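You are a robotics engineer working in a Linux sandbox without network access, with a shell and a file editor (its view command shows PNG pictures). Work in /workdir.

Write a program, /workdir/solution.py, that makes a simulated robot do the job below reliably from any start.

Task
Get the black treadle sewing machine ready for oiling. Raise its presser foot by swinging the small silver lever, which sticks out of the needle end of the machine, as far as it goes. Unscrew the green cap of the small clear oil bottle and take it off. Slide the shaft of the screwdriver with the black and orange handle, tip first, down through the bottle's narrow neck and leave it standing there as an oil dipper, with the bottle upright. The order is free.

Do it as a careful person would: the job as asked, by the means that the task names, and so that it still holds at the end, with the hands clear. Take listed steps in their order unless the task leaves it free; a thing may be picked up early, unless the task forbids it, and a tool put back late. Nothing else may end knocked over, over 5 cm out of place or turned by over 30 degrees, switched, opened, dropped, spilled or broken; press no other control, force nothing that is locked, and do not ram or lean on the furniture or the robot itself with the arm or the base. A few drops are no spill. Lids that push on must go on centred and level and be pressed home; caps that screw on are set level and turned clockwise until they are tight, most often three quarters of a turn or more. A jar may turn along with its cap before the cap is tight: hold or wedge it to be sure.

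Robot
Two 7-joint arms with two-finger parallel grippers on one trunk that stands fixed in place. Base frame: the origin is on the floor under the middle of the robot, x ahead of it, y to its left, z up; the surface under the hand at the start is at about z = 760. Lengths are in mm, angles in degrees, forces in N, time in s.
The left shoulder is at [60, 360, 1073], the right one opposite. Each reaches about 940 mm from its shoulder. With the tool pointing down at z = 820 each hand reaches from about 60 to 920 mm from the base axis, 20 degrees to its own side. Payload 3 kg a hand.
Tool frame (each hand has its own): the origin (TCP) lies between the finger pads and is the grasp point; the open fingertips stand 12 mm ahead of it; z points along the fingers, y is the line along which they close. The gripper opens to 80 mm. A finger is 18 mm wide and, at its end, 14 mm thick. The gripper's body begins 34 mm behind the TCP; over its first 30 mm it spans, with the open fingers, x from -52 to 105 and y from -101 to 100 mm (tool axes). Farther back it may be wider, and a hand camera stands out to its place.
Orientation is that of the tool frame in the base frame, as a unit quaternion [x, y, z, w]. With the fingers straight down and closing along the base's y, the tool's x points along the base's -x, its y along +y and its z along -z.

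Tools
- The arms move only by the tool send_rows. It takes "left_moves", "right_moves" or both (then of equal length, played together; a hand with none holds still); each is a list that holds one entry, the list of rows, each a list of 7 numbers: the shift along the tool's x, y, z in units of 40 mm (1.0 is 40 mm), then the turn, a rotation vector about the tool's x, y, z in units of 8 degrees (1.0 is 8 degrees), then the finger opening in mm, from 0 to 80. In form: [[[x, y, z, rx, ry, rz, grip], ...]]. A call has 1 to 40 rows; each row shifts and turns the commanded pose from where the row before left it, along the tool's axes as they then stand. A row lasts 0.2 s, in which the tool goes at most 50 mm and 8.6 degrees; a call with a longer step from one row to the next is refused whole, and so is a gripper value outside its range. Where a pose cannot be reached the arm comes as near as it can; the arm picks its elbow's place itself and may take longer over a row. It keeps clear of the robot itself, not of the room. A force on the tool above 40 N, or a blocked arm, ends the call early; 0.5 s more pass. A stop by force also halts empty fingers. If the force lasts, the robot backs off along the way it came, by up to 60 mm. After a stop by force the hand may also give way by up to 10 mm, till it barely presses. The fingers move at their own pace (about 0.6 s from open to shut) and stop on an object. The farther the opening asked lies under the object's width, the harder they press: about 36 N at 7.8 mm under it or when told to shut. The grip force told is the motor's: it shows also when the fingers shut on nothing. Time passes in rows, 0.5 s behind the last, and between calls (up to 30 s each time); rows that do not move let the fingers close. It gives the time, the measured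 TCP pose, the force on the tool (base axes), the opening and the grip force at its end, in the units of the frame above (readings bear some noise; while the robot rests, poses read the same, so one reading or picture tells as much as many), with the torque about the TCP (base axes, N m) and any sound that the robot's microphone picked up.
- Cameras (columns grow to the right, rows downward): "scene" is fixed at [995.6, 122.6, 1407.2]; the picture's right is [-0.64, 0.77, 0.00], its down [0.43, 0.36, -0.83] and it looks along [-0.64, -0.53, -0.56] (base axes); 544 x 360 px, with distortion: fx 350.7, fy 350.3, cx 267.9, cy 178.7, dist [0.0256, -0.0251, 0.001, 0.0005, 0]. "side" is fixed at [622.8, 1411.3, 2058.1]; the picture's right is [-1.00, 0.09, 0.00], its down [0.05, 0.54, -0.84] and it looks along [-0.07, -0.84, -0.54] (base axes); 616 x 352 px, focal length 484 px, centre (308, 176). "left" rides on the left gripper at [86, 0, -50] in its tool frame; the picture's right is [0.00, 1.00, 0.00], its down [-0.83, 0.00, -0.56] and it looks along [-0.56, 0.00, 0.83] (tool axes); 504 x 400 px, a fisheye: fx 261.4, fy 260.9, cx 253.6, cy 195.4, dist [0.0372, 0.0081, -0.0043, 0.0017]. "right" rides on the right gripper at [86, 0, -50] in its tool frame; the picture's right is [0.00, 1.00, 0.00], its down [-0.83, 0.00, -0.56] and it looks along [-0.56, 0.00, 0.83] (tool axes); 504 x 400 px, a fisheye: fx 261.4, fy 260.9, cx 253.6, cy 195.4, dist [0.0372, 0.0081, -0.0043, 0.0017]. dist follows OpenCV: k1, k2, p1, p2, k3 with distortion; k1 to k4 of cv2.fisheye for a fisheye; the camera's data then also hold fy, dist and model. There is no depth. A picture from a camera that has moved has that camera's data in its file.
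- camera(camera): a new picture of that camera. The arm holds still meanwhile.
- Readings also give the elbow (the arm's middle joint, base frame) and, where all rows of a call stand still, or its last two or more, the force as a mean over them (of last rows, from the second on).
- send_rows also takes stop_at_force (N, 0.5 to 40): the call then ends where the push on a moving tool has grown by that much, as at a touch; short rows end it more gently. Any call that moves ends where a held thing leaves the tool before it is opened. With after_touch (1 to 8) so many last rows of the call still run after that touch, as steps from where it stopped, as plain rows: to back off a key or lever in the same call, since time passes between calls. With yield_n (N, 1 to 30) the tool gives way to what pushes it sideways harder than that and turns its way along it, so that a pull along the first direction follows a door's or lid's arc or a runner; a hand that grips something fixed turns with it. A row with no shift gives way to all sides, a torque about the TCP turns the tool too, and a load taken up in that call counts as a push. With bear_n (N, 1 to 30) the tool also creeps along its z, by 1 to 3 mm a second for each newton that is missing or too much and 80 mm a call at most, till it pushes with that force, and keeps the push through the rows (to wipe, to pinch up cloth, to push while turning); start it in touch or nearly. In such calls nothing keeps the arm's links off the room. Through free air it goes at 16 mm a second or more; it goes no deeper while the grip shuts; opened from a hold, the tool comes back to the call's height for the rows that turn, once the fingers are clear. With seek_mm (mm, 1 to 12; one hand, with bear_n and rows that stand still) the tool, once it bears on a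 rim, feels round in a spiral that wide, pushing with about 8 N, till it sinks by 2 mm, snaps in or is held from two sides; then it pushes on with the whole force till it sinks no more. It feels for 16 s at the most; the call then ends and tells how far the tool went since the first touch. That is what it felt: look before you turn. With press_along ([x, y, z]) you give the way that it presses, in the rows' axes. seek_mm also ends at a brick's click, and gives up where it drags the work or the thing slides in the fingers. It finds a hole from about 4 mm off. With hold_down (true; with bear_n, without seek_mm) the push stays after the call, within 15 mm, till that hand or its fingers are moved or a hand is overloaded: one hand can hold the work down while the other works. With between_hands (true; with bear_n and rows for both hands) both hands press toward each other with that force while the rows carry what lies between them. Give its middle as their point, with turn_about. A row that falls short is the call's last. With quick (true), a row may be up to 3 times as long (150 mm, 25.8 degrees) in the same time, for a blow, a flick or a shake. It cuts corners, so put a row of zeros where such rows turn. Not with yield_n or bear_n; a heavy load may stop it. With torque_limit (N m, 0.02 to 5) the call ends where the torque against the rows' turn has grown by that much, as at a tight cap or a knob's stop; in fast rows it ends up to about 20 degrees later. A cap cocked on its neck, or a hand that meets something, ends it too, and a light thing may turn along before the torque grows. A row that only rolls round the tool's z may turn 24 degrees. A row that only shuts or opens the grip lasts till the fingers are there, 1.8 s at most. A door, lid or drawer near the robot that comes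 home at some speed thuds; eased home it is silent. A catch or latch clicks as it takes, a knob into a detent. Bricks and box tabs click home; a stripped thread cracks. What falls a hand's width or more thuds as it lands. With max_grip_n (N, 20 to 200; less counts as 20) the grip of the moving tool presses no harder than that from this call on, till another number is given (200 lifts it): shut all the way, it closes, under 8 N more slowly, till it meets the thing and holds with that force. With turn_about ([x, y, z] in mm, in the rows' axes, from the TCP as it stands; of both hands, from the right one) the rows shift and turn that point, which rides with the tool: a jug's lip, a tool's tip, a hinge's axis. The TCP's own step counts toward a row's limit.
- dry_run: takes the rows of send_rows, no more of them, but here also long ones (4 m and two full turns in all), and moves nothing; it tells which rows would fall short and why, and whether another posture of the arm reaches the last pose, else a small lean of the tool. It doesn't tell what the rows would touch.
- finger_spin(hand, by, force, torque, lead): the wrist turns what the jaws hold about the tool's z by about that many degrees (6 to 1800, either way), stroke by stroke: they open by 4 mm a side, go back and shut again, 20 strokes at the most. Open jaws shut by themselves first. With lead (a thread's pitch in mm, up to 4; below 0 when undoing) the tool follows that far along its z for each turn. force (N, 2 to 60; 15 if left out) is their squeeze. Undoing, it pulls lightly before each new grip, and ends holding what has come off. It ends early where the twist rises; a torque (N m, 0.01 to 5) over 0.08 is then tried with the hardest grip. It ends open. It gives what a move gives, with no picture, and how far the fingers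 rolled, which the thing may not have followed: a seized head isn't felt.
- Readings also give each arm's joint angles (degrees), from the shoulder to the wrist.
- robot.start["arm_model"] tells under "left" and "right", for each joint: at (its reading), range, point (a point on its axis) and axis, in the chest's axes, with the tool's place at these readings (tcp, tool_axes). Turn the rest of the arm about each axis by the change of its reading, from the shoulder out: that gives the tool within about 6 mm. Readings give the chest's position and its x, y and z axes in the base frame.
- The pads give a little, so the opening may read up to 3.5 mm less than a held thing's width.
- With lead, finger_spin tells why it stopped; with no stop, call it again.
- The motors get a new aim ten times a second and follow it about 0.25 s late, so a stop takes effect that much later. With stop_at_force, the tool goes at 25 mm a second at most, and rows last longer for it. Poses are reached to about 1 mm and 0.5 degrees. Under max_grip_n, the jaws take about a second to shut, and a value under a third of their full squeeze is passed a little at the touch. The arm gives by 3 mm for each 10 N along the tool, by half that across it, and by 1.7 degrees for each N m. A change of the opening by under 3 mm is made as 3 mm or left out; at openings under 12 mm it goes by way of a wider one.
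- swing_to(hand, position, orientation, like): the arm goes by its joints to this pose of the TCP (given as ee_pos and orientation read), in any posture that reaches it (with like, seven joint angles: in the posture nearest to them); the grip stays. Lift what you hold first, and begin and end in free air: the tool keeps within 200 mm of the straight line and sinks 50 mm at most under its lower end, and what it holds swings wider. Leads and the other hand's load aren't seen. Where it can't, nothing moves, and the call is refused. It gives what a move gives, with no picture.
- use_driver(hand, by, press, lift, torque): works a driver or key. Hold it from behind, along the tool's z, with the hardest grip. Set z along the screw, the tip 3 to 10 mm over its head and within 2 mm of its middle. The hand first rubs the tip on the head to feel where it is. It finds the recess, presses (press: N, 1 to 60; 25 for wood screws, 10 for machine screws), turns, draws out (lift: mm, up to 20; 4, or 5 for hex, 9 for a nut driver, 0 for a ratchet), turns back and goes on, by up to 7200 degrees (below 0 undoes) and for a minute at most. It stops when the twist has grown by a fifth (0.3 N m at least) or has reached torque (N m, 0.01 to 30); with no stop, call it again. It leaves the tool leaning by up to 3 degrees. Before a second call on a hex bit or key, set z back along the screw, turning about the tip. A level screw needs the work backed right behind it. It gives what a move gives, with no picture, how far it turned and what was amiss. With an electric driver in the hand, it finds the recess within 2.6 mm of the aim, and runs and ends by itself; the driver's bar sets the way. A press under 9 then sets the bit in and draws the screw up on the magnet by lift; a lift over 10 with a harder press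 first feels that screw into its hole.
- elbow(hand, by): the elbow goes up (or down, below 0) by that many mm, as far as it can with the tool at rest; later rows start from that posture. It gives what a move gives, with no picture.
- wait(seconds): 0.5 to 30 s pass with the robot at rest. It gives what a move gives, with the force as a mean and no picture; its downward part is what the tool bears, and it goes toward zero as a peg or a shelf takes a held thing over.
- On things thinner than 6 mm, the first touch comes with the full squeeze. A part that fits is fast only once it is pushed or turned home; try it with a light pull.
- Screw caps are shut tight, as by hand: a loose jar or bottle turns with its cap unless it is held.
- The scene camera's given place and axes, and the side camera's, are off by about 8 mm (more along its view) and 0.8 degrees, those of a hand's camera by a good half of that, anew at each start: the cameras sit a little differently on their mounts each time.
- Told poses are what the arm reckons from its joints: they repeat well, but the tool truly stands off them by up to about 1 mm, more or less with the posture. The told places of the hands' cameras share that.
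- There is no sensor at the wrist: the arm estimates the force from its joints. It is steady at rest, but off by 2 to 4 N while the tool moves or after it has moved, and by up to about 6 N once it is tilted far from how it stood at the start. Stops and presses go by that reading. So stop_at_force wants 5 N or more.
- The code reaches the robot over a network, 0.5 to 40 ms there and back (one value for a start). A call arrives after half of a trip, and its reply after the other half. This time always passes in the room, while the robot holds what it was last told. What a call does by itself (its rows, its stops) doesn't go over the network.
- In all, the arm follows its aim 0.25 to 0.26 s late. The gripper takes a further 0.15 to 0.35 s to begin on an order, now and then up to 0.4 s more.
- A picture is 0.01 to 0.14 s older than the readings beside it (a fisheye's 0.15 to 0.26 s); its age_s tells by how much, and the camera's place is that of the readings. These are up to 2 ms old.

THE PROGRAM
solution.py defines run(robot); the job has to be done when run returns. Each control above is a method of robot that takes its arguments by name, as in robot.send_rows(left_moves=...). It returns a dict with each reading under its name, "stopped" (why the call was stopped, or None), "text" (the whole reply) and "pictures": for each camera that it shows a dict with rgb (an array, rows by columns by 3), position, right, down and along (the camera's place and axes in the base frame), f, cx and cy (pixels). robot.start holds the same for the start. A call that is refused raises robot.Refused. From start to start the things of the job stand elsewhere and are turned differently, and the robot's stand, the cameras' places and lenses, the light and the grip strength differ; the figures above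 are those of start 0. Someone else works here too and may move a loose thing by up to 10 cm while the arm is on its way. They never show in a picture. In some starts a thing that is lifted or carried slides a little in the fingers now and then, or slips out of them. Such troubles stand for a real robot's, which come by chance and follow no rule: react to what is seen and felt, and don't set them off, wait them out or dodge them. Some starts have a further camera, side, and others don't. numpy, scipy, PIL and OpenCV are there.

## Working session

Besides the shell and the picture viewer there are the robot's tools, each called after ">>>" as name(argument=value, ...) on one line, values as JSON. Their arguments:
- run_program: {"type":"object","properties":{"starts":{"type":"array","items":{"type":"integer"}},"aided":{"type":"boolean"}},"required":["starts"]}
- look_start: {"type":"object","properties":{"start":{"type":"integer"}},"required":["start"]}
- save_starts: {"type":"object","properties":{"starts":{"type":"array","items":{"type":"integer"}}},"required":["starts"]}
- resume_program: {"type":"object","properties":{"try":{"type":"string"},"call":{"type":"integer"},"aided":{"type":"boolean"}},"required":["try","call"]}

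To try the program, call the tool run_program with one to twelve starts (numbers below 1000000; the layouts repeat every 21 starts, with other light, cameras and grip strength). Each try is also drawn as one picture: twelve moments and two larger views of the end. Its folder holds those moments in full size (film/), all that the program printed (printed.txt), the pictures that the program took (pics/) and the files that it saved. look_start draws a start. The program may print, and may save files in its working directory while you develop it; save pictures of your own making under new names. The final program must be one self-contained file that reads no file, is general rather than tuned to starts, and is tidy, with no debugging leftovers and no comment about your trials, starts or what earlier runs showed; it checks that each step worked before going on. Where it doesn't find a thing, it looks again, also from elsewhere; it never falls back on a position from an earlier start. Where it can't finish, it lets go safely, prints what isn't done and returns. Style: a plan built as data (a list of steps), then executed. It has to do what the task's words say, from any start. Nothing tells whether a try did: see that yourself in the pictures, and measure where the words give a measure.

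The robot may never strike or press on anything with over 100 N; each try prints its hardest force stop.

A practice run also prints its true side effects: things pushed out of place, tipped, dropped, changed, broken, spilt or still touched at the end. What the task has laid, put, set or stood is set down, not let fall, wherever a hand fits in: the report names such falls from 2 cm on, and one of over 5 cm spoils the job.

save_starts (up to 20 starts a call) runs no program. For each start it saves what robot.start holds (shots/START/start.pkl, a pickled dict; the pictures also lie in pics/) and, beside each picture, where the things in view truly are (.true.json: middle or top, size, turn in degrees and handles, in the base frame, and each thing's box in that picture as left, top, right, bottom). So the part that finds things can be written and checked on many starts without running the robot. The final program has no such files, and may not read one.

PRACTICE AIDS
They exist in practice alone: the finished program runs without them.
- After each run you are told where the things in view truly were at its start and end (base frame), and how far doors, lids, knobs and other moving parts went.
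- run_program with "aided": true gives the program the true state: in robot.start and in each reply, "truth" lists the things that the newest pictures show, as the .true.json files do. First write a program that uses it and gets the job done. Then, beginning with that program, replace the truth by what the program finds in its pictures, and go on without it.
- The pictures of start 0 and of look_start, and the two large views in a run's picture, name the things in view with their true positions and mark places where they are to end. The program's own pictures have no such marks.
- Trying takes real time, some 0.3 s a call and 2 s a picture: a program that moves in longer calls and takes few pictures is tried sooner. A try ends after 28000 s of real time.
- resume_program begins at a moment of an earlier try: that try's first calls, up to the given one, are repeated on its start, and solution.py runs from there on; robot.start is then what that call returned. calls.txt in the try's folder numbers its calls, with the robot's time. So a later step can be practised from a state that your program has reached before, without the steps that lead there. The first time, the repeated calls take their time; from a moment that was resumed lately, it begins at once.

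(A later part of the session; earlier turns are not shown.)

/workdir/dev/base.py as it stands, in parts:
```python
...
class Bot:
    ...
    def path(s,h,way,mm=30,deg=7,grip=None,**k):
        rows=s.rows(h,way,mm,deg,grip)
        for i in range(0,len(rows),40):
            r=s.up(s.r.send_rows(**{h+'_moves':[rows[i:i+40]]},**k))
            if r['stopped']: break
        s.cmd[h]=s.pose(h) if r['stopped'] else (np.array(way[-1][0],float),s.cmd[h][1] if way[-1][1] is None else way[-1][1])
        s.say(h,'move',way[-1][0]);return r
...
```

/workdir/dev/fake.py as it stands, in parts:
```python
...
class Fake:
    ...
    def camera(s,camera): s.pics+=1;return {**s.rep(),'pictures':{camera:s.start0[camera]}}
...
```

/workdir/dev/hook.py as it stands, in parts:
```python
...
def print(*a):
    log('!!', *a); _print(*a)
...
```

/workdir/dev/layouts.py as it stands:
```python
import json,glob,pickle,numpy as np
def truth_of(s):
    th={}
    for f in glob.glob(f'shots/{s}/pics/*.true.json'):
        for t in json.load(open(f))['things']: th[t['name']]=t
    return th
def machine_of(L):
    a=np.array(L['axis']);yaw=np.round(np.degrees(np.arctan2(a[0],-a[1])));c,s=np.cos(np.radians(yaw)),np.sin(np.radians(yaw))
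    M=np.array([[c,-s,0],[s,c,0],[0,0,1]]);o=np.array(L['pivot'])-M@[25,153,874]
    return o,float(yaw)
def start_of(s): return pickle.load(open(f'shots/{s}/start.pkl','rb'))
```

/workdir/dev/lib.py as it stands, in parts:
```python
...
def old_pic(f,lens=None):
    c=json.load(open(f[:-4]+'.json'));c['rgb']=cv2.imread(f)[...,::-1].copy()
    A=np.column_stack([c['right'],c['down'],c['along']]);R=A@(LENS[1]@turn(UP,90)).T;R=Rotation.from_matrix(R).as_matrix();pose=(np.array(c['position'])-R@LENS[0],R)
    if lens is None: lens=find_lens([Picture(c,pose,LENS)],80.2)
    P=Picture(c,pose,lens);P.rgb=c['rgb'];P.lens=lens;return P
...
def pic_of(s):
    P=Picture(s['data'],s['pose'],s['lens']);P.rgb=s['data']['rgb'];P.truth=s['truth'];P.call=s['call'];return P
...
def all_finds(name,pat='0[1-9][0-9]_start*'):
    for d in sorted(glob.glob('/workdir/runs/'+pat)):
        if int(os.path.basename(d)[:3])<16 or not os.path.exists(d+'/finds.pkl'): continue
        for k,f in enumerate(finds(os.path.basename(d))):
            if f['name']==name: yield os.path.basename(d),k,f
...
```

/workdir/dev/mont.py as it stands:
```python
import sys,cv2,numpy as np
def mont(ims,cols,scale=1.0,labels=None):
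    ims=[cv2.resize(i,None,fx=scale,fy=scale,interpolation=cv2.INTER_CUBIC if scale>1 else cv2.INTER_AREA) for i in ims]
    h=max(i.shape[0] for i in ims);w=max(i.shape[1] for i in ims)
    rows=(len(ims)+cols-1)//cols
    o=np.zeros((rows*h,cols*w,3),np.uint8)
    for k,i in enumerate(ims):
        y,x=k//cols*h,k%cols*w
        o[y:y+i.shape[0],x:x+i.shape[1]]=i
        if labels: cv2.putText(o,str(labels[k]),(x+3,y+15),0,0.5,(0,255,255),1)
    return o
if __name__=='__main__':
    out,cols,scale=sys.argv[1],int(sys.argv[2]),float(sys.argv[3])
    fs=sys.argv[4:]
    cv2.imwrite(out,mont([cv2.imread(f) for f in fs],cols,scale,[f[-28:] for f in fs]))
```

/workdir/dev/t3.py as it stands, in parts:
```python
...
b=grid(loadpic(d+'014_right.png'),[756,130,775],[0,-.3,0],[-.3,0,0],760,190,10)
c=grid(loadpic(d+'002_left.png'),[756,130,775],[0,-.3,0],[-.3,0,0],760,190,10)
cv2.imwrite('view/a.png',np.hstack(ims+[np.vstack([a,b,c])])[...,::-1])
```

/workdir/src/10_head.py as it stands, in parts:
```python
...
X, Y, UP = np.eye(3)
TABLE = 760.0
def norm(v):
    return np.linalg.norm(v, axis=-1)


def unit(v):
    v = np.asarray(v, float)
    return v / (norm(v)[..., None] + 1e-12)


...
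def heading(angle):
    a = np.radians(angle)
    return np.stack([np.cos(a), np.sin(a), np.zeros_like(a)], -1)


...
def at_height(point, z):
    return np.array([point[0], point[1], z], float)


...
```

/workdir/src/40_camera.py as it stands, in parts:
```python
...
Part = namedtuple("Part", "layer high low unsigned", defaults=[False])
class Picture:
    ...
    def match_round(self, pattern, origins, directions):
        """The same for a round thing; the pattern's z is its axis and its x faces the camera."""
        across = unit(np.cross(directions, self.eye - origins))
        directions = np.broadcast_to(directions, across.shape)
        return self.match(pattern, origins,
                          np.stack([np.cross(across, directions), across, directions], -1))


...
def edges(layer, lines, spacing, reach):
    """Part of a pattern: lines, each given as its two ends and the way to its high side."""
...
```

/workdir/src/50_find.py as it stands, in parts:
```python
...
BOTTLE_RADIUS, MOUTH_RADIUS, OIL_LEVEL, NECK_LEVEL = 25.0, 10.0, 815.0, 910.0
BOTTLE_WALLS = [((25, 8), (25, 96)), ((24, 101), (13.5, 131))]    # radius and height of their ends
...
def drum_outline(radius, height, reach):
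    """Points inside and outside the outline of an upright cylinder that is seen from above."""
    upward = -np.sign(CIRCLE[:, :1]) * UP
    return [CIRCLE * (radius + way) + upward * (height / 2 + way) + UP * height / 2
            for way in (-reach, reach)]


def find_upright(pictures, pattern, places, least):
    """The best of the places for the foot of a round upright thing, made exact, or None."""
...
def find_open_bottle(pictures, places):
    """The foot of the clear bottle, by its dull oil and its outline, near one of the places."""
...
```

View /workdir/dev/v57.png

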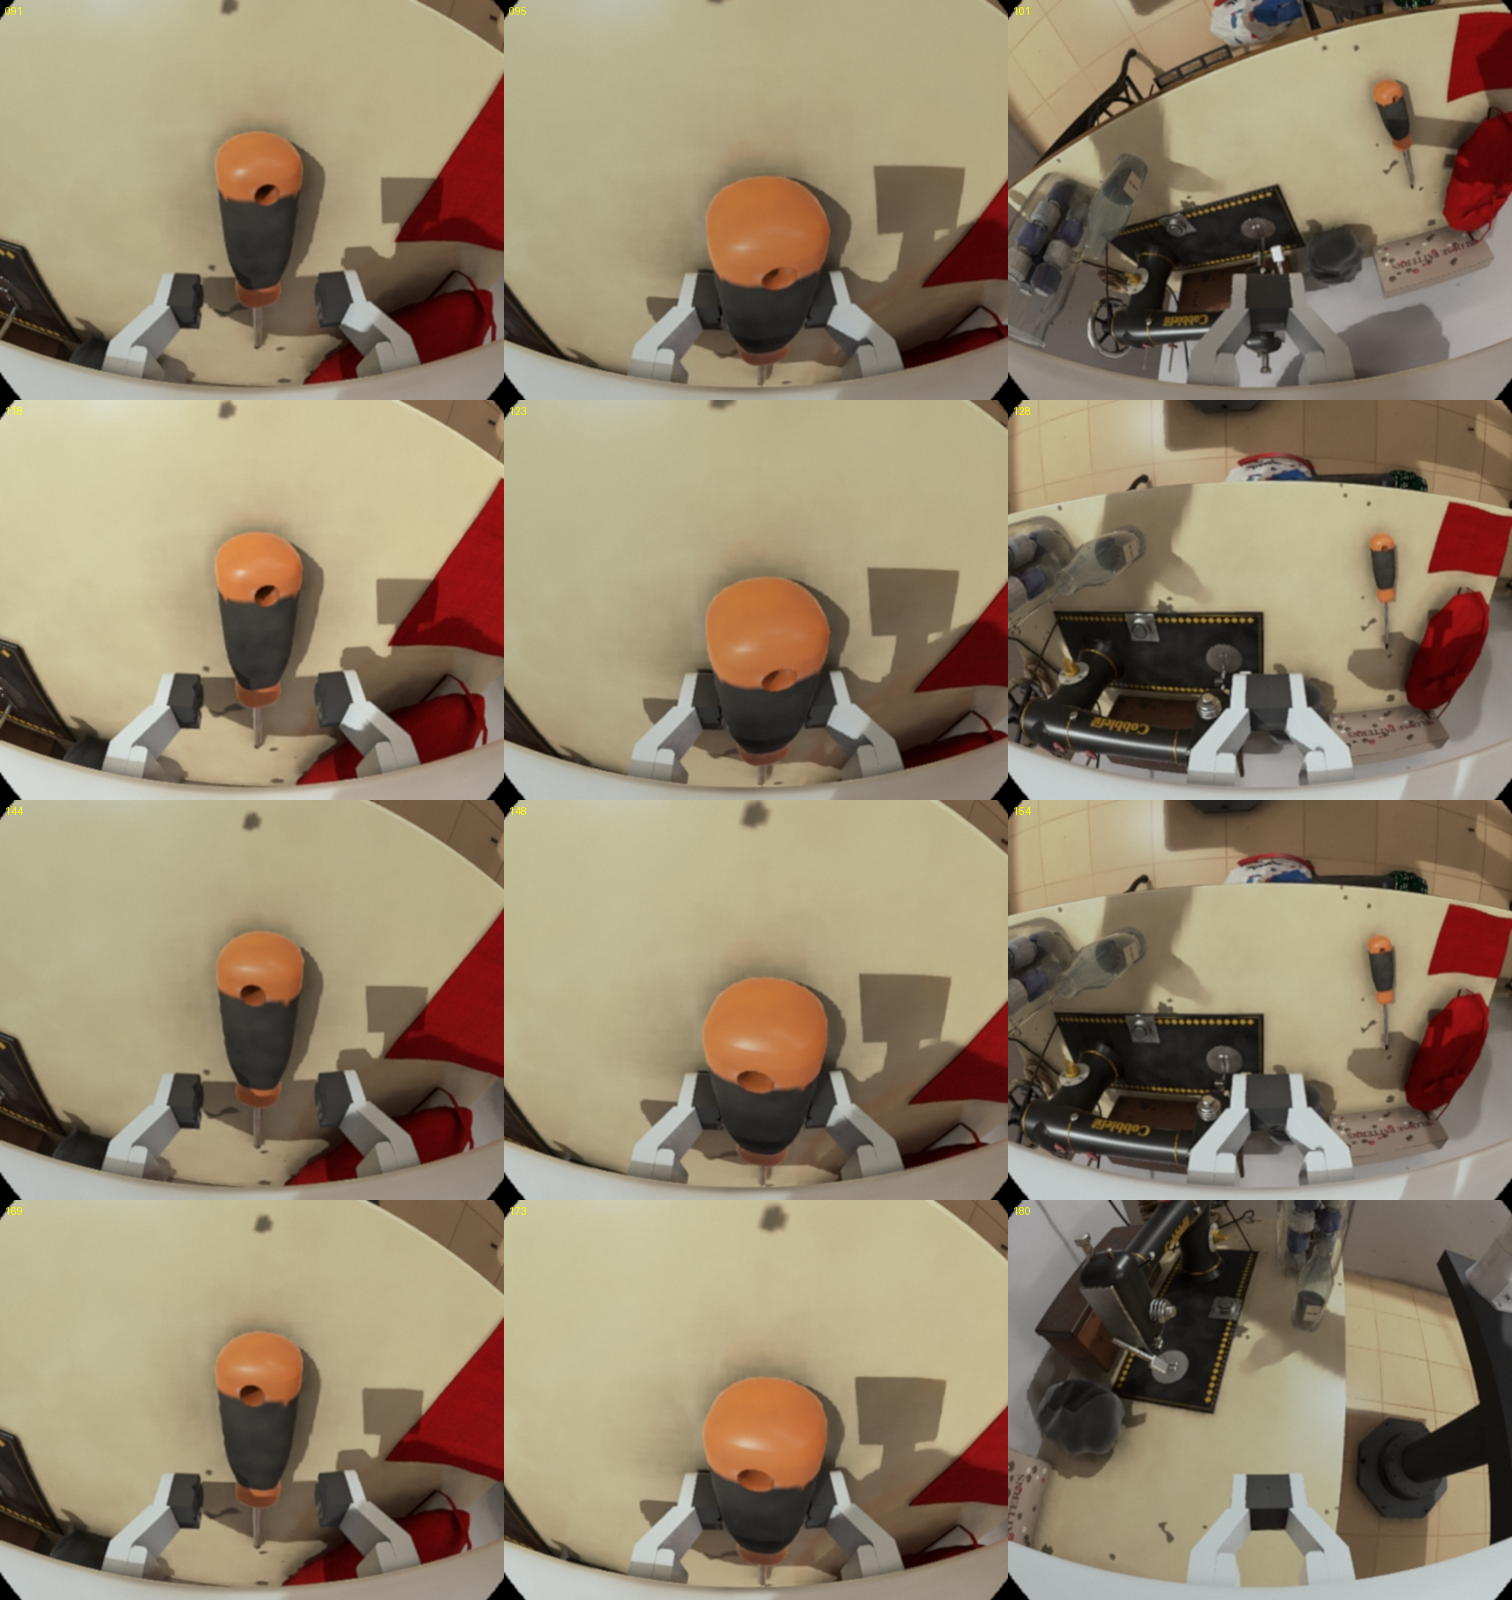

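```bash
cd /workdir; cat runs/025_start56/calls.txt | sed -n '35,292p' | awk '{printf "%s:%s:%s ", $1,$2,substr($4,1,4)}' | fold -w 200; echo; ls runs/025_start56/pics/*.png | xargs -n1 basename | sed 's/.png//' | tr '\n' ' '; cat runs/025_start56/printed.txt | head -20; cat dev/resume.py | head -60
```

```text
35:64.3:swin 36:65.5:swin 37:66.8:send 38:67.8:wait 39:67.8:came 40:69.4:send 41:71.1:send 42:73.0:send 43:74.7:send 44:76.8:send 45:78.7:send 46:80.8:send 47:82.5:send 48:84.4:send 49:86.2:send 50:88
.3:send 51:90.1:send 52:92.1:send 53:94.0:send 54:94.9:send 55:98.6:send 56:101.4:swin 57:102.5:wait 58:102.5:came 59:104.7:swin 60:106.0:send 61:108.0:wait 62:109.1:send 63:111.6:send 64:114.2:swin 6
5:115.5:swin 66:117.3:swin 67:119.0:swin 68:120.0:wait 69:120.0:came 70:121.0:wait 71:121.0:came 72:122.0:wait 73:122.1:came 74:127.5:swin 75:129.9:swin 76:132.5:swin 77:134.9:swin 78:137.3:swin 79:13
9.5:send 80:140.6:wait 81:140.6:came 82:142.2:send 83:143.2:wait 84:143.2:came 85:145.2:send 86:146.7:send 87:147.7:wait 88:147.7:came 89:149.1:send 90:159.7:send 91:161.5:swin 92:163.1:swin 93:165.5:
swin 94:166.5:wait 95:166.5:came 96:167.6:wait 97:167.6:came 98:168.4:send 99:169.3:send 100:171.4:send 101:175.3:send 102:177.8:send 103:178.8:wait 104:178.8:came 105:181.9:send 106:182.9:wait 107:18
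3.0:came 108:184.0:wait 109:184.0:came 110:184.8:send 111:185.7:send 112:187.8:send 113:191.8:send 114:194.2:send 115:195.3:wait 116:195.3:came 117:198.4:send 118:201.3:swin 119:202.9:swin 120:205.4:s
win 121:212.5:send 122:213.6:send 123:215.9:send 124:217.2:send 125:218.9:send 126:222.4:swin 127:223.5:wait 128:223.5:came 129:224.5:wait 130:224.5:came 131:225.5:wait 132:225.6:came 133:231.1:swin 1
34:232.4:send 135:233.4:wait 136:233.4:came 137:234.9:send 138:235.9:wait 139:236.0:came 140:237.9:send 141:239.4:send 142:240.4:wait 143:240.4:came 144:241.8:send 145:251.8:send 146:253.5:swin 147:25
5.2:swin 148:256.9:swin 149:257.9:wait 150:258.0:came 151:260.9:swin 152:262.5:swin 153:264.9:swin 154:272.2:send 155:273.3:send 156:275.4:send 157:276.8:send 158:278.3:send 159:281.2:swin 160:282.2:w
ait 161:282.2:came 162:283.3:wait 163:283.3:came 164:284.3:wait 165:284.3:came 166:289.2:swin 167:290.5:send 168:291.6:wait 169:291.6:came 170:293.1:send 171:294.1:wait 172:294.1:came 173:296.0:send 1
74:297.9:send 175:298.9:wait 176:298.9:came 177:300.2:send 178:308.9:send 179:311.3:swin 180:312.9:swin 181:315.3:swin 182:316.3:wait 183:316.3:came 184:318.7:swin 185:320.3:swin 186:322.0:swin 187:32
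9.3:send 188:331.8:send 189:333.4:swin 190:334.4:wait 191:334.4:came 192:337.4:swin 193:338.4:wait 194:338.4:came 195:339.5:wait 196:339.5:came 197:340.5:wait 198:340.6:came 199:345.6:swin 200:346.5:s
win 201:348.0:swin 202:350.3:swin 203:352.1:swin 204:353.9:swin 205:355.0:wait 206:355.0:came 207:357.3:send 208:358.3:wait 209:358.3:came 210:360.2:send 211:361.6:send 212:362.6:wait 213:362.6:came 2
14:363.9:send 215:370.0:send 216:373.1:swin 217:374.1:wait 218:374.1:came 219:377.9:swin 220:379.6:swin 221:380.6:wait 222:380.6:came 223:381.6:wait 224:381.6:came 225:382.7:wait 226:382.7:came 227:38
7.1:swin 228:388.7:swin 229:390.4:send 230:391.5:wait 231:391.5:came 232:393.0:send 233:394.0:wait 234:394.0:came 235:395.9:send 236:397.2:send 237:398.3:wait 238:398.3:came 239:399.6:send 240:402.1:s
end 241:403.3:swin 242:404.4:wait 243:404.4:came 244:407.2:swin 245:408.7:swin 246:409.8:wait 247:409.8:came 248:410.8:wait 249:410.8:came 250:411.9:wait 251:411.9:came 252:417.2:swin 253:418.9:swin 2
54:420.6:send 255:421.6:wait 256:421.6:came 257:423.9:send 258:424.9:wait 259:424.9:came 260:426.8:send 261:428.1:send 262:429.2:wait 263:429.2:came 264:430.5:send 265:441.2:send 266:443.1:swin 267:44
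4.7:swin 268:446.5:swin 269:448.8:swin 270:450.3:swin 271:451.4:wait 272:451.4:came 273:452.4:wait 274:452.4:came 275:453.2:send 276:454.1:send 277:456.2:send 278:460.2:send 279:463.4:send 280:464.4:w
ait 281:464.4:came 282:466.2:send 283:467.9:send 284:468.9:wait 285:468.9:came 286:470.0:wait 287:470.0:came 288:472.6:swin 289:474.5:swin 290:477.0:swin 291:479.0:swin 292:481.0:swin 
000_left 000_right 000_scene 000_side 002_left 004_right 010_left 035_left 038_left 048_right 073_right 087_left 089_left 091_left 101_right 105_right 109_right 117_left 119_right 128_left 131_left 133_right 141_left 155_right 158_right 160_right 164_right 167_right 172_right 180_left 192_right 194_right 196_right 201_right 204_right 208_right 216_left 225_right 228_right 230_right 232_right 241_left 244_left 248_left 254_left 258_left 260_left 262_left 268_left 271_left 275_left 280_left 284_left 286_left 289_left 294_left 297_left 301_left 311_right 313_left 320_right 325_left 327_right lay the cap down: the cap slipped out of the right hand
stand the screwdriver in the bottle: the screwdriver did not go into the neck
stand the screwdriver in the bottle: the bottle did not seem to be where it was
stand the screwdriver in the bottle: the bottle did not seem to be where it was
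put the screwdriver down again: the screwdriver slipped out of the right hand
stand the screwdriver in the bottle: the screwdriver slipped out of the left hand
pick up the screwdriver: the screwdriver slipped out of the left hand
The machine is ready for oiling.
"""append a prelude that gives the job the state of an earlier try: run start_layout state"""
from lib import *
run_name,n=sys.argv[1],int(sys.argv[2])
F=finds(run_name);st=start_of(n)
first=F[0]['pictures'];lens={'left':first[0]['lens'],'right':first[-1]['lens']}
m=[f['found'] for f in F if f['name']=='find_machine'][-1]
T=F[-1]['truth']
L=lambda x:np.asarray(x).tolist()
open('/workdir/solution.py','a').write(f'''
_jinit=Job.__init__
def _resumed(job,robot):
    robot.start.setdefault('arm_model',{st['arm_model']!r});robot.start.setdefault('chest position',{L(st['chest position'])})
    _jinit(job,robot)
    job.machine=Machine(np.array({L(m[0])}),{float(m[1])})
    for arm,lens in zip(job.arms,{[[L(a) for a in lens[h]] for h in ('left','right')]}):
        arm.lens=tuple(np.array(a) for a in lens);arm.rest,arm.resting,arm.opening=rest_posture(job,arm),False,arm.width
    {sys.argv[3]}
Job.__init__=_resumed
''')
```

```bash
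cd /workdir; python3 - <<'E'
from PIL import Image, ImageDraw
names=['117_left','128_left','131_left','141_left','180_left','216_left','311_right','320_right','327_right']
W=Image.new('RGB',(504*3,400*3))
for i,n in enumerate(names):
    im=Image.open(f'runs/025_start56/pics/{n}.png').convert('RGB'); ImageDraw.Draw(im).text((5,5),n,fill='yellow')
    W.paste(im,((i%3)*504,(i//3)*400))
W.save('dev/v56.png')
E
cat dev/lib.py; cat dev/hook.py | head -90
```

```text
import sys,glob,time,os,pickle,json
sys.path.insert(0,'/workdir/dev')
from layouts import *
from mont import mont
for f in sorted(glob.glob('/workdir/src/*.py')): exec(compile(open(f).read(),f,'exec'))
np.set_printoptions(precision=1,suppress=True,linewidth=170)
def pose_in(st,h): return np.array(st[h+'_ee_pos']),Rotation.from_quat(st[h+'_orientation']).as_matrix()
def show(im): return np.clip(im,0,255).astype(np.uint8)[...,::-1].copy()
def start_pics(s):
    L=pickle.load(open('/workdir/dev/lens.pkl','rb'));st=start_of(s)
    return [Picture(st['pictures'][h],pose_in(st,h),L[s,h]) for h in ('left','right')]
def wrap(a): return (a+180)%360-180
def old_pic(f,lens=None):
    c=json.load(open(f[:-4]+'.json'));c['rgb']=cv2.imread(f)[...,::-1].copy()
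    A=np.column_stack([c['right'],c['down'],c['along']]);R=A@(LENS[1]@turn(UP,90)).T;R=Rotation.from_matrix(R).as_matrix();pose=(np.array(c['position'])-R@LENS[0],R)
    if lens is None: lens=find_lens([Picture(c,pose,LENS)],80.2)
    P=Picture(c,pose,lens);P.rgb=c['rgb'];P.lens=lens;return P
def flat(P,m,o,ex,ey,nx,ny,S=3,step=20):
    g=np.stack(np.meshgrid(np.arange(0,nx,1/S),np.arange(0,ny,1/S)),-1);pts=np.array(o,float)+g[...,:1]*np.array(ex)+g[...,1:]*np.array(ey)
    im=show(cv2.remap(P.rgb,P.pixels(in_base(m,pts)).astype(np.float32),None,cv2.INTER_CUBIC)*1.25)
    for ax,(e,n) in enumerate(((ex,nx),(ey,ny))):
        k=np.abs(e).argmax()
        for t in range(n):
            v=o[k]+t*e[k]
            if v%step==0:
                a,b=((t*S,0),(t*S,ny*S)) if ax==0 else ((0,t*S),(nx*S,t*S));ov=im.copy();cv2.line(ov,a,b,(0,255,0));im=cv2.addWeighted(im,.7,ov,.3,0);cv2.putText(im,str(int(v)),(a[0]+1,a[1]+10),0,.35,(0,255,255))
    return im

def lerr(l): return np.append(l[0]-LENS[0],twist(LENS[1],l[1])[2]) if l else None
class _U(pickle.Unpickler):
    def find_class(s,m,n):
        return globals()[n] if n in ('Driver','Machine') else super().find_class(m,n)
def finds(run): return _U(open(f'/workdir/runs/{run}/finds.pkl','rb')).load()
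def pic_of(s):
    P=Picture(s['data'],s['pose'],s['lens']);P.rgb=s['data']['rgb'];P.truth=s['truth'];P.call=s['call'];return P
def strip(P,d,S=4,draw=True):
    """picture resampled in the plane of the axis that faces the camera"""
    across=unit(np.cross(d.direction,P.eye-d.collar))
    g=np.stack(np.meshgrid(np.arange(-115,115,1/S),np.arange(-26,26,1/S)),-1);pts=d.collar+g[...,:1]*d.direction+g[...,1:]*across
    im=show(cv2.remap(P.rgb,P.pixels(pts).astype(np.float32),None,cv2.INTER_CUBIC)*1.2)
    if draw:
        for a in range(-110,111,10): cv2.line(im,((a+115)*S,0),((a+115)*S,10 if a%50 else 22),(0,255,0))
        for b in range(-20,21,5): cv2.line(im,(0,(b+26)*S),(10 if b else 25,(b+26)*S),(0,255,0))
        for z,r in list(zip(*HANDLE_ORANGE))+list(zip(*HANDLE_BLACK))+[(z,SHAFT_RADIUS) for z in (10,50,90,SHAFT)]:
            for sg in (-1,1): cv2.circle(im,(int((z+115)*S),int((26+sg*r)*S)),1,(255,255,0),-1)
    return im
def tdriver(T,z=0):
    D=T['D'];c=np.array(D['centre'],float);h=np.array(D['handles'][0],float)
    if c[2]<800: return Driver(at_height(c,DRIVER_LEVEL),unit(at_height(unit(c-h),0)-UP*DRIVER_SLOPE))
    c=c+z*3.9;return Driver(c,unit(c-h))
def tmachine(T):
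    L=T['L'];a=L['axis'];yaw=float(np.round(np.degrees(np.arctan2(a[0],-a[1]))))
    return Machine(at_height(np.array(L['pivot'])-turn(UP,yaw)@[25,153,874],0),yaw)
def merr(r,t): return None if r is None else np.append(((in_base(r,[25,153,0])-in_base(t,[25,153,0]))@turn(UP,t.yaw))[:2],r.yaw-t.yaw)
def all_finds(name,pat='0[1-9][0-9]_start*'):
    for d in sorted(glob.glob('/workdir/runs/'+pat)):
        if int(os.path.basename(d)[:3])<16 or not os.path.exists(d+'/finds.pkl'): continue
        for k,f in enumerate(finds(os.path.basename(d))):
            if f['name']==name: yield os.path.basename(d),k,f
def dataset(starts=True):
    """(label, picture, truth dict, tool z of holder or 0)"""
    out=[]
    for x in _U(open('/workdir/dev/set.pkl','rb')).load():
        P=pic_of(x['s']);out.append((f"{x['run'][4:]}:{x['k']}:{x['name'][5:9]}",P,x['s']['truth']))
    if starts:
        SH={'hair oil bottle':'B','hair oil cap':'C','cross screwdriver':'D','treadle machine foot lever':'L'}
        for s in range(40):
            T={SH.get(k,k):v for k,v in truth_of(s).items()};st=start_of(s)
            for h,P in zip(('left','right'),start_pics(s)):
                P.rgb=st['pictures'][h]['rgb'];out.append((f'S{s}{h[0]}',P,T))
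    return out
def tip_of(d): return d.collar+d.direction*SHAFT


# ======== development hook ========
import pickle, time
np.set_printoptions(precision=1, suppress=True, linewidth=200)
USE_TRUTH = __TRUTH__
_print = print
_LOG = open('log.txt', 'w')
def log(*a):
    _print(*a, file=_LOG, flush=True)
def print(*a):
    log('!!', *a); _print(*a)
TRUTH, SHOTS, FINDS = {}, [], []
SHORT = {'hair oil bottle': 'B', 'hair oil cap': 'C', 'cross screwdriver': 'D', 'treadle machine foot lever': 'L'}
def _truth(reply):
    for t in reply.get('truth') or []:
        k = SHORT.get(t['name'], t['name'])
        if k == 'thread cop' or 'centre' not in t: continue
        old = TRUTH.get(k); TRUTH[k] = t
        if (old is None and len(k) == 1) or (old is not None and (norm(np.subtract(old['centre'], t['centre'])) > 1.5 or old.get('tilt') != t.get('tilt'))):
            log('      truth', k, t['centre'], 'yaw', t.get('yaw'), 'tilt', t.get('tilt'), t.get('now', ''), t.get('handles', '') if k == 'D' else '')
_call = Arm.call
N = [0]; T0 = time.time(); HELD = {}
def call(self, control, **a):
    try:
        return _call(self, control, **a)
    finally:
        r = self.readings; N[0] += 1
        g = {k: v for k, v in a.items() if k in ('stop_at_force', 'by')}
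        rows = a.get(self.name + '_moves')
        if self.holds == 'screwdriver': HELD['z'] = self.pose[1][:, 2]
        if control != 'wait':
            log(N[0], f"{r['clock']:.1f}", f"R{time.time() - T0:.0f}", self.name[0], control[:5], len(rows[0]) if rows else '', g.get('stop_at_force', ''), self.pose[0], 'w', self.width, 'F', np.array(r[self.name + '_wrist_force']),
                'dq %.0f' % np.abs(self.posture - a['like']).max() if 'like' in a else '', (r.get('stopped') or '')[:90] if control != 'camera' else '', ' '.join(l for l in r.get('text', '').split('\n') if 'heard' in l.lower()))
        _truth(r); r.pop('truth', None); r.pop('stopped', None)
Arm.call = call
_init = Picture.__init__
def init(self, data, pose, lens):
    _init(self, data, pose, lens); self.saved = dict(data=dict(data), pose=pose, lens=lens, truth=dict(TRUTH), call=N[0])
Picture.__init__ = init
def true_driver():
    D = TRUTH['D']; c = np.array(D['centre'], float); h = np.array(D['handles'][0], float)
    if c[2] < 800: return Driver(at_height(c, DRIVER_LEVEL), unit(at_height(unit(c - h), 0) - UP * DRIVER_SLOPE))
    c = c + HELD.get('z', 0) * 3.9
    return Driver(c, unit(c - h))
def true_machine():
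    L = TRUTH['L']; a = L['axis']; yaw = float(np.round(np.degrees(np.arctan2(a[0], -a[1]))))
    return Machine(at_height(np.array(L['pivot']) - turn(UP, yaw) @ [25, 153, 874], 0), yaw)
def wrap_finder(name, true, err):
    f = globals()[name]
    def g(pictures, *a, **k):
        t0 = time.time(); r = f(pictures, *a, **k)
        try: t = true()
        except KeyError: t = None
        FINDS.append(dict(name=name, pictures=[p.saved for p in (pictures if isinstance(pictures, list) else [pictures])], args=[tuple(x) if isinstance(x, tuple) else x for x in a], found=tuple(r) if isinstance(r, tuple) else r, truth=dict(TRUTH)))
        log('   >', name, len(FINDS) - 1, None if r is None else ('err', *err(r, t)) if t is not None else r)
        return t if USE_TRUTH and t is not None else r
    globals()[name] = g
wrap_finder('find_machine', true_machine, lambda r, t: (((in_base(r, [25, 153, 0]) - in_base(t, [25, 153, 0])) @ turn(UP, t.yaw))[:2], round(float(r.yaw - t.yaw), 1)))
wrap_finder('find_cap', lambda: np.array(TRUTH['C']['centre']) - UP * 7, lambda r, t: (r - t,))
wrap_finder('find_open_bottle', lambda: at_height(TRUTH['B']['centre'], TABLE), lambda r, t: (r - t,))
wrap_finder('find_neck', lambda: at_height(TRUTH['B']['centre'], NECK_LEVEL), lambda r, t: (r - t,))
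for _n in ('find_lying_driver', 'find_held_driver', 'find_dipper'):
    wrap_finder(_n, true_driver, lambda r, t: (r.collar - t.collar, 'tip', r.collar + r.direction * 102 - t.collar - t.direction * 102))
_slide = slide_between
def slide_between(before, after, grip):
    r = _slide(before, after, grip)
    FINDS.append(dict(name='slide', pictures=[before.saved, after.saved], args=[tuple(grip)], found=r, truth=dict(TRUTH)))
    try: t = grip_of(true_driver(), after.pose); e = (t.collar - grip.collar, t.collar + t.direction * 102 - grip.collar - grip.direction * 102)
    except KeyError: e = ()
    log('   > slide', len(FINDS) - 1, r, *e)
    return r
_shows = shows_driver
def shows_driver(picture, guess, least):
    r = _shows(picture, guess, least)
    FINDS.append(dict(name='shows2', pictures=[picture.saved], args=[tuple(guess), least], found=r, truth=dict(TRUTH)))
    log('   > shows', len(FINDS) - 1, r, least, [t for t in (0.1, 0.2, 0.3, 0.4, 0.5, 0.6) if _shows(picture, guess, t)][-1:])
    return r
_travel = Job.travel
def travel(job, choices, purpose):
    log('   travel', purpose, len(choices), 'best', int(max([c.merit for c in choices], default=0)))
    return _travel(job, choices, purpose)
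Job.travel = travel
def _named(step):
    def action(job):
        log('==', step.name); step.action(job)
    return step._replace(action=action)
PLAN = [_named(step) for step in PLAN]
_run = run
def run(robot):
```

View /workdir/dev/v56.png

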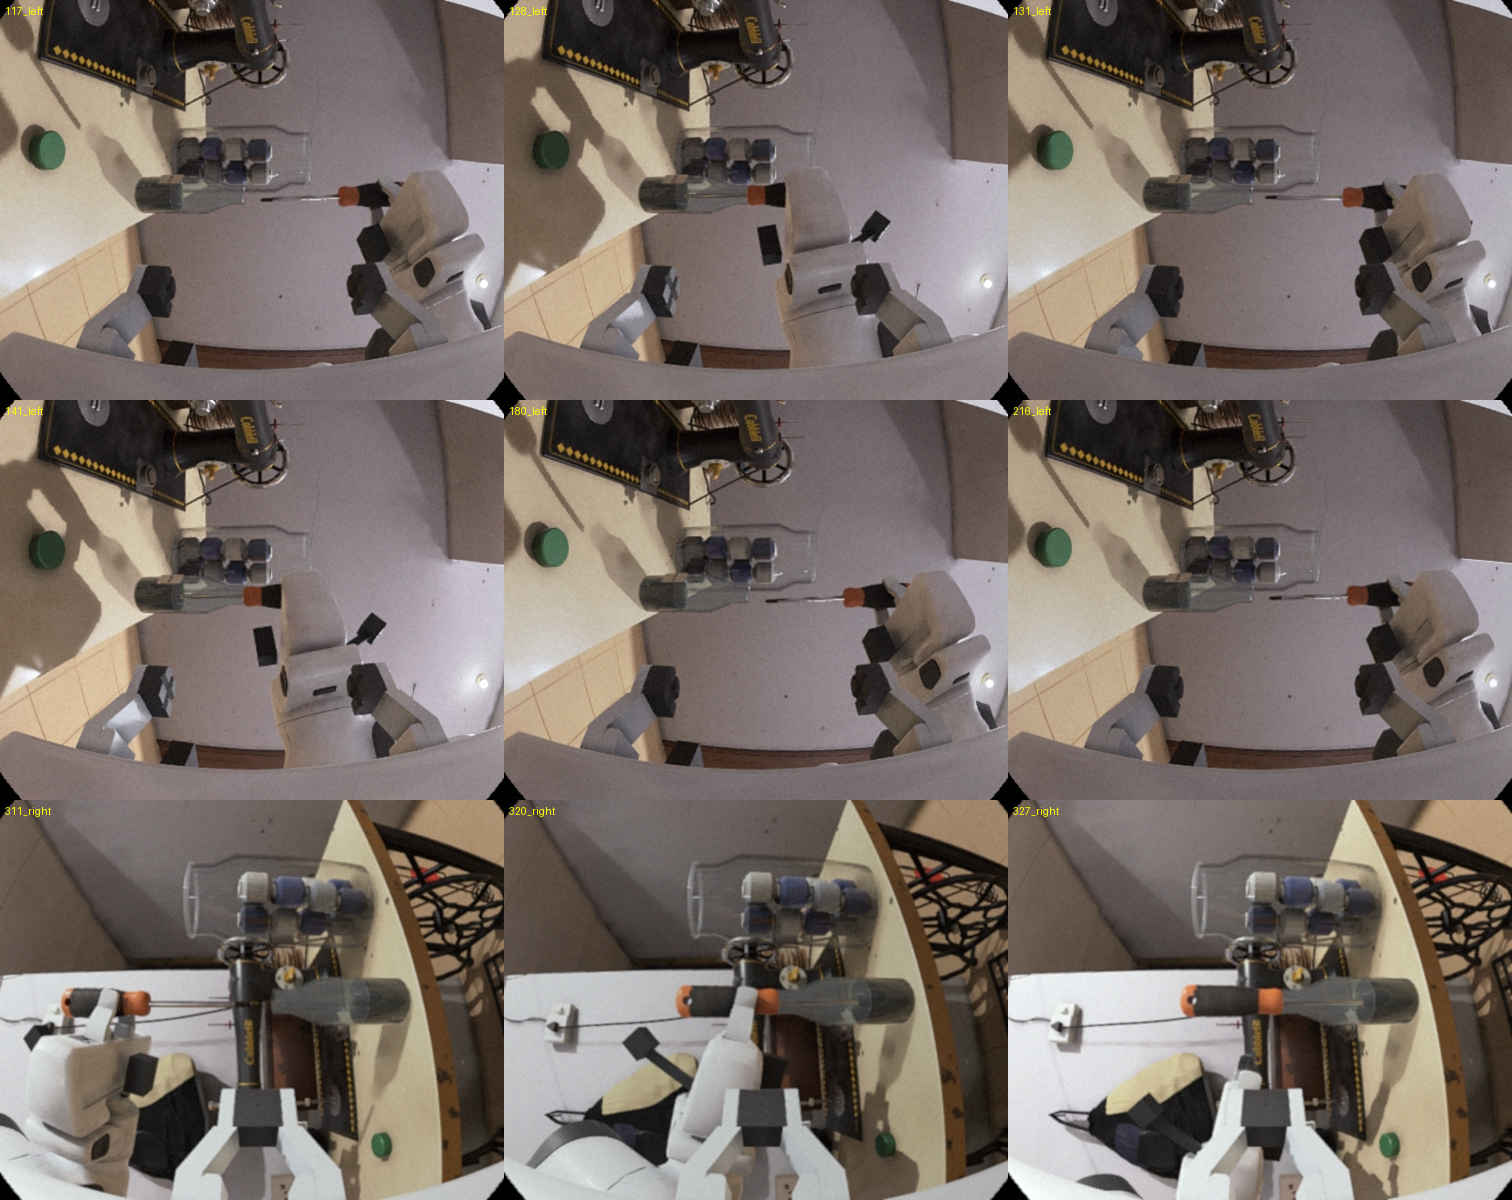

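```bash
cd /workdir; cat > dev/t60.py <<'E'
from lib import *
R='/workdir/runs/025_start56/pics/'
lens={'left':old_pic(R+'002_left.png').lens,'right':old_pic(R+'004_right.png').lens}
foot=np.array([596.,-302,760])
def pattern(reach):
    oil = drum_outline(BOTTLE_RADIUS - 1.5, OIL_LEVEL - TABLE, reach)[::-1]
    walls = [((0, side * r0, z0), (0, side * r1, z1), Y) for side in (1, -1) for (r0, z0), (r1, z1) in BOTTLE_WALLS]
    return [Part("light", *oil), Part("gold", *oil), edges("light", walls, 6, reach)._replace(unsigned=True)]
for n in ['117_left','128_left','131_left','141_left','180_left','216_left','311_right','320_right']:
    P=old_pic(R+n+'.png',lens[n[4:]])
    f=find_upright([P],pattern,foot[None],-1)
    los=unit(foot+UP*50-P.eye)
    print(n,find_open_bottle([P],foot[None]) is not None,f-foot,'%.1f'%norm(f-foot),'across %.1f'%norm(np.cross(f-foot,los)),'los',los*10,'dist %.0f'%norm(foot-P.eye),[round(float(P.match_round([p],f[None],UP)[0]),2) for p in pattern(3)],[round(float(P.match_round([p],foot[None],UP)[0]),2) for p in pattern(3)])
E
python3 dev/t60.py
```

```text
117_left True [-0.6 -7.1  0. ] 7.1 across 2.9 los [-1.5 -9.1 -3.9] dist 393 [0.71, 0.11, 0.37] [0.64, 0.11, 0.41]
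128_left True [ 3.3 -8.9  0. ] 9.5 across 5.7 los [-1.5 -9.1 -3.9] dist 393 [0.64, 0.11, 0.49] [0.57, 0.1, 0.42]
131_left True [ 3.4 -8.8  0. ] 9.4 across 5.8 los [-1.5 -9.1 -3.9] dist 393 [0.62, 0.08, 0.47] [0.63, 0.08, 0.42]
141_left True [ 3.2 -8.9  0. ] 9.5 across 5.7 los [-1.5 -9.1 -3.9] dist 393 [0.63, 0.1, 0.48] [0.58, 0.1, 0.42]
180_left True [ 3.3 -8.8  0. ] 9.4 across 5.7 los [-1.5 -9.1 -3.9] dist 392 [0.64, 0.07, 0.49] [0.65, 0.06, 0.42]
216_left True [ 3.7 -8.7  0. ] 9.5 across 5.9 los [-1.5 -9.1 -3.9] dist 391 [0.64, 0.08, 0.48] [0.65, 0.08, 0.4]
311_right True [ 0.9 -0.5  0. ] 1.0 across 0.5 los [ 8.3 -2.8 -4.8] dist 323 [0.61, 0.29, 0.71] [0.63, 0.3, 0.71]
320_right True [ 2.2 -1.   0. ] 2.5 across 1.2 los [ 8.3 -2.8 -4.8] dist 323 [0.67, 0.23, 0.74] [0.66, 0.22, 0.73]
```

```bash
cd /workdir; cat > dev/t61.py <<'E'
from lib import *
def pattern(reach):
    oil = drum_outline(BOTTLE_RADIUS - 1.5, OIL_LEVEL - TABLE, reach)[::-1]
    walls = [((0, side * r0, z0), (0, side * r1, z1), Y) for side in (1, -1) for (r0, z0), (r1, z1) in BOTTLE_WALLS]
    return [Part("light", *oil), Part("gold", *oil), edges("light", walls, 6, reach)._replace(unsigned=True)]
views=[]
for run,k,f in all_finds('find_open_bottle'):
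    if len(f['args'][0])!=1: continue
    t=at_height(f['truth']['B']['centre'],TABLE)
    if norm(t-f['args'][0][0])>6: print('displaced',run,k,t-f['args'][0][0],f['found']); continue
    views.append((run[4:]+':%d'%k,pic_of(f['pictures'][0]),f['args'][0][0]))
R='/workdir/runs/025_start56/pics/'
lens={'left':old_pic(R+'002_left.png').lens,'right':old_pic(R+'004_right.png').lens}
for n in ['117_left','128_left','180_left','311_right']: views.append(('56:'+n,old_pic(R+n+'.png',lens[n[4:]]),np.array([596.,-302,760])))
print(len(views))
rng=np.random.default_rng(0)
def measure(P,b):
    f=find_upright([P],pattern,b[None],-1);los=unit(b+UP*50-P.eye)
    return float(P.match_round(pattern(3),f[None],UP)[0]),norm(f-b),norm(np.cross(f-b,los)),float(P.match_round(pattern(3),b[None],UP)[0]),float(P.match_round(pattern(5),b[None],UP)[0])
pos=np.array([measure(P,b) for _,P,b in views])
neg={d:np.array([measure(P,b+heading(rng.uniform(0,360))*d) for _,P,b in views for _ in range(2)]) for d in (15,25,40,70)}
pickle.dump((pos,neg,[v[0] for v in views]),open('dev/t61.pkl','wb'))
np.set_printoptions(precision=2)
print(np.percentile(pos,[0,2,10,50,90,98,100],axis=0))
for i in np.argsort(pos[:,0])[:8]: print(views[i][0],pos[i])
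for i in np.argsort(-pos[:,1])[:12]: print(views[i][0],pos[i])
rules={'now':lambda m:(m[:,0]>.25)&(m[:,1]<=10),'mark only':lambda m:m[:,0]>.25,'across8':lambda m:(m[:,0]>.25)&(m[:,2]<=8),'across7':lambda m:(m[:,0]>.25)&(m[:,2]<=7),
 'now or near-as-good':lambda m:(m[:,0]>.25)&((m[:,1]<=10)|(m[:,3]>m[:,0]-.08)),'place.22':lambda m:m[:,3]>.22,'place.25':lambda m:m[:,3]>.25,'place.3':lambda m:m[:,3]>.3,'both':lambda m:(m[:,0]>.25)&(m[:,3]>.7*m[:,0]),'both.6':lambda m:(m[:,0]>.25)&(m[:,3]>.6*m[:,0])}
for k,r in rules.items(): print('%-20s'%k,'false doubt %.3f'%(1-r(pos).mean()),'missed',{d:round(float(r(n).mean()),3) for d,n in neg.items()})
E
time python3 dev/t61.py
```

```text
displaced 019_start6 18 [ 82.6 -54.5   0. ] None
109
[[0.33 0.5  0.33 0.21 0.32]
 [0.34 0.78 0.55 0.28 0.38]
 [0.4  1.63 1.33 0.32 0.42]
 [0.5  4.65 3.16 0.44 0.53]
 [0.57 8.13 5.17 0.54 0.6 ]
 [0.61 9.55 5.89 0.57 0.65]
 [0.63 9.78 7.35 0.6  0.66]]
start53:35 [0.33 4.92 3.59 0.28 0.37]
start46:16 [0.34 4.07 3.97 0.32 0.38]
start46:13 [0.34 3.21 3.16 0.32 0.38]
start53:32 [0.37 5.48 4.19 0.32 0.42]
start20:13 [0.38 4.12 2.73 0.37 0.4 ]
start40:12 [0.39 1.22 1.04 0.39 0.41]
start25:15 [0.39 1.19 1.   0.39 0.41]
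start25:12 [0.4  0.77 0.74 0.39 0.41]
start49:24 [0.45 9.78 5.51 0.32 0.49]
start6:16 [0.4  9.65 7.35 0.21 0.32]
start41:28 [0.54 9.56 6.98 0.29 0.51]
56:128_left [0.41 9.49 5.73 0.36 0.48]
56:180_left [0.4  9.4  5.65 0.38 0.48]
start27:23 [0.45 9.11 5.67 0.28 0.45]
start13:14 [0.54 8.95 4.88 0.46 0.6 ]
start50:19 [0.48 8.76 4.58 0.45 0.55]
start15:17 [0.56 8.75 5.91 0.36 0.55]
start48:26 [0.47 8.51 5.67 0.35 0.48]
start32:22 [0.45 8.21 4.33 0.39 0.48]
start49:21 [0.43 8.11 4.59 0.32 0.47]
now                  false doubt 0.000 missed {15: 0.39, 25: 0.128, 40: 0.023, 70: 0.041}
mark only            false doubt 0.000 missed {15: 0.867, 25: 0.257, 40: 0.028, 70: 0.046}
across8              false doubt 0.000 missed {15: 0.294, 25: 0.142, 40: 0.018, 70: 0.041}
across7              false doubt 0.009 missed {15: 0.193, 25: 0.115, 40: 0.005, 70: 0.037}
now or near-as-good  false doubt 0.000 missed {15: 0.394, 25: 0.133, 40: 0.023, 70: 0.041}
place.22             false doubt 0.009 missed {15: 0.239, 25: 0.055, 40: 0.005, 70: 0.014}
place.25             false doubt 0.009 missed {15: 0.147, 25: 0.023, 40: 0.0, 70: 0.005}
place.3              false doubt 0.037 missed {15: 0.087, 25: 0.0, 40: 0.0, 70: 0.0}
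both                 false doubt 0.110 missed {15: 0.078, 25: 0.037, 40: 0.0, 70: 0.018}
both.6               false doubt 0.028 missed {15: 0.156, 25: 0.083, 40: 0.014, 70: 0.028}
real	0m9.123s
user	0m8.466s
sys	0m0.756s
```

```bash
cd /workdir; cat > dev/t62.py <<'E'
exec(open('dev/t61.py').read().split('rng=np')[0].replace('from lib','import sys;sys.path.insert(0,"/workdir/dev")\nfrom lib'))
rng=np.random.default_rng(0)
def measure(P,b): return [float(P.match_round(pattern(r),b[None],UP)[0]) for r in (3,4,5,6,7,8)]
pos=np.array([measure(P,b) for _,P,b in views])
neg={d:np.array([measure(P,b+heading(rng.uniform(0,360))*d) for _,P,b in views for _ in range(8)]) for d in (15,25,40,70)}
np.set_printoptions(precision=2)
print(np.percentile(pos,[0,2,10,50],axis=0))
for c,r in enumerate((3,4,5,6,7,8)):
    for t in (.2,.25,.28,.3):
        print(r,t,'false doubt %.3f'%(pos[:,c]<=t).mean(),{d:round(float((n[:,c]>t).mean()),3) for d,n in neg.items()})
E
python3 dev/t62.py
```

```text
displaced 019_start6 18 [ 82.6 -54.5   0. ] None
109
[[0.21 0.27 0.32 0.36 0.37 0.37]
 [0.28 0.35 0.38 0.39 0.38 0.37]
 [0.32 0.41 0.42 0.43 0.44 0.43]
 [0.44 0.49 0.53 0.54 0.54 0.54]]
3 0.2 false doubt 0.000 {15: 0.308, 25: 0.079, 40: 0.017, 70: 0.013}
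3 0.25 false doubt 0.009 {15: 0.135, 25: 0.013, 40: 0.003, 70: 0.001}
3 0.28 false doubt 0.028 {15: 0.092, 25: 0.0, 40: 0.001, 70: 0.0}
3 0.3 false doubt 0.037 {15: 0.071, 25: 0.0, 40: 0.0, 70: 0.0}
4 0.2 false doubt 0.000 {15: 0.523, 25: 0.171, 40: 0.04, 70: 0.038}
4 0.25 false doubt 0.000 {15: 0.289, 25: 0.064, 40: 0.011, 70: 0.007}
4 0.28 false doubt 0.009 {15: 0.202, 25: 0.03, 40: 0.003, 70: 0.002}
4 0.3 false doubt 0.009 {15: 0.153, 25: 0.013, 40: 0.002, 70: 0.0}
5 0.2 false doubt 0.000 {15: 0.694, 25: 0.271, 40: 0.055, 70: 0.057}
5 0.25 false doubt 0.000 {15: 0.468, 25: 0.122, 40: 0.018, 70: 0.019}
5 0.28 false doubt 0.000 {15: 0.358, 25: 0.075, 40: 0.01, 70: 0.007}
5 0.3 false doubt 0.000 {15: 0.284, 25: 0.054, 40: 0.008, 70: 0.005}
6 0.2 false doubt 0.000 {15: 0.787, 25: 0.358, 40: 0.077, 70: 0.078}
6 0.25 false doubt 0.000 {15: 0.617, 25: 0.197, 40: 0.036, 70: 0.033}
6 0.28 false doubt 0.000 {15: 0.498, 25: 0.127, 40: 0.015, 70: 0.015}
6 0.3 false doubt 0.000 {15: 0.428, 25: 0.106, 40: 0.014, 70: 0.009}
7 0.2 false doubt 0.000 {15: 0.852, 25: 0.442, 40: 0.095, 70: 0.093}
7 0.25 false doubt 0.000 {15: 0.714, 25: 0.281, 40: 0.048, 70: 0.041}
7 0.28 false doubt 0.000 {15: 0.624, 25: 0.195, 40: 0.031, 70: 0.018}
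7 0.3 false doubt 0.000 {15: 0.557, 25: 0.15, 40: 0.017, 70: 0.013}
8 0.2 false doubt 0.000 {15: 0.909, 25: 0.513, 40: 0.117, 70: 0.1}
8 0.25 false doubt 0.000 {15: 0.792, 25: 0.346, 40: 0.064, 70: 0.061}
8 0.28 false doubt 0.000 {15: 0.703, 25: 0.269, 40: 0.044, 70: 0.029}
8 0.3 false doubt 0.000 {15: 0.646, 25: 0.217, 40: 0.031, 70: 0.011}
```

```bash
cd /workdir; cat > solution.py <<'E'
def run(robot):
    print(robot.start.get("text"))
    print(robot.start.get("stopped"))
    robot.camera(camera="scene")
    robot.camera(camera="right")
E
```

```text
(no output)
```

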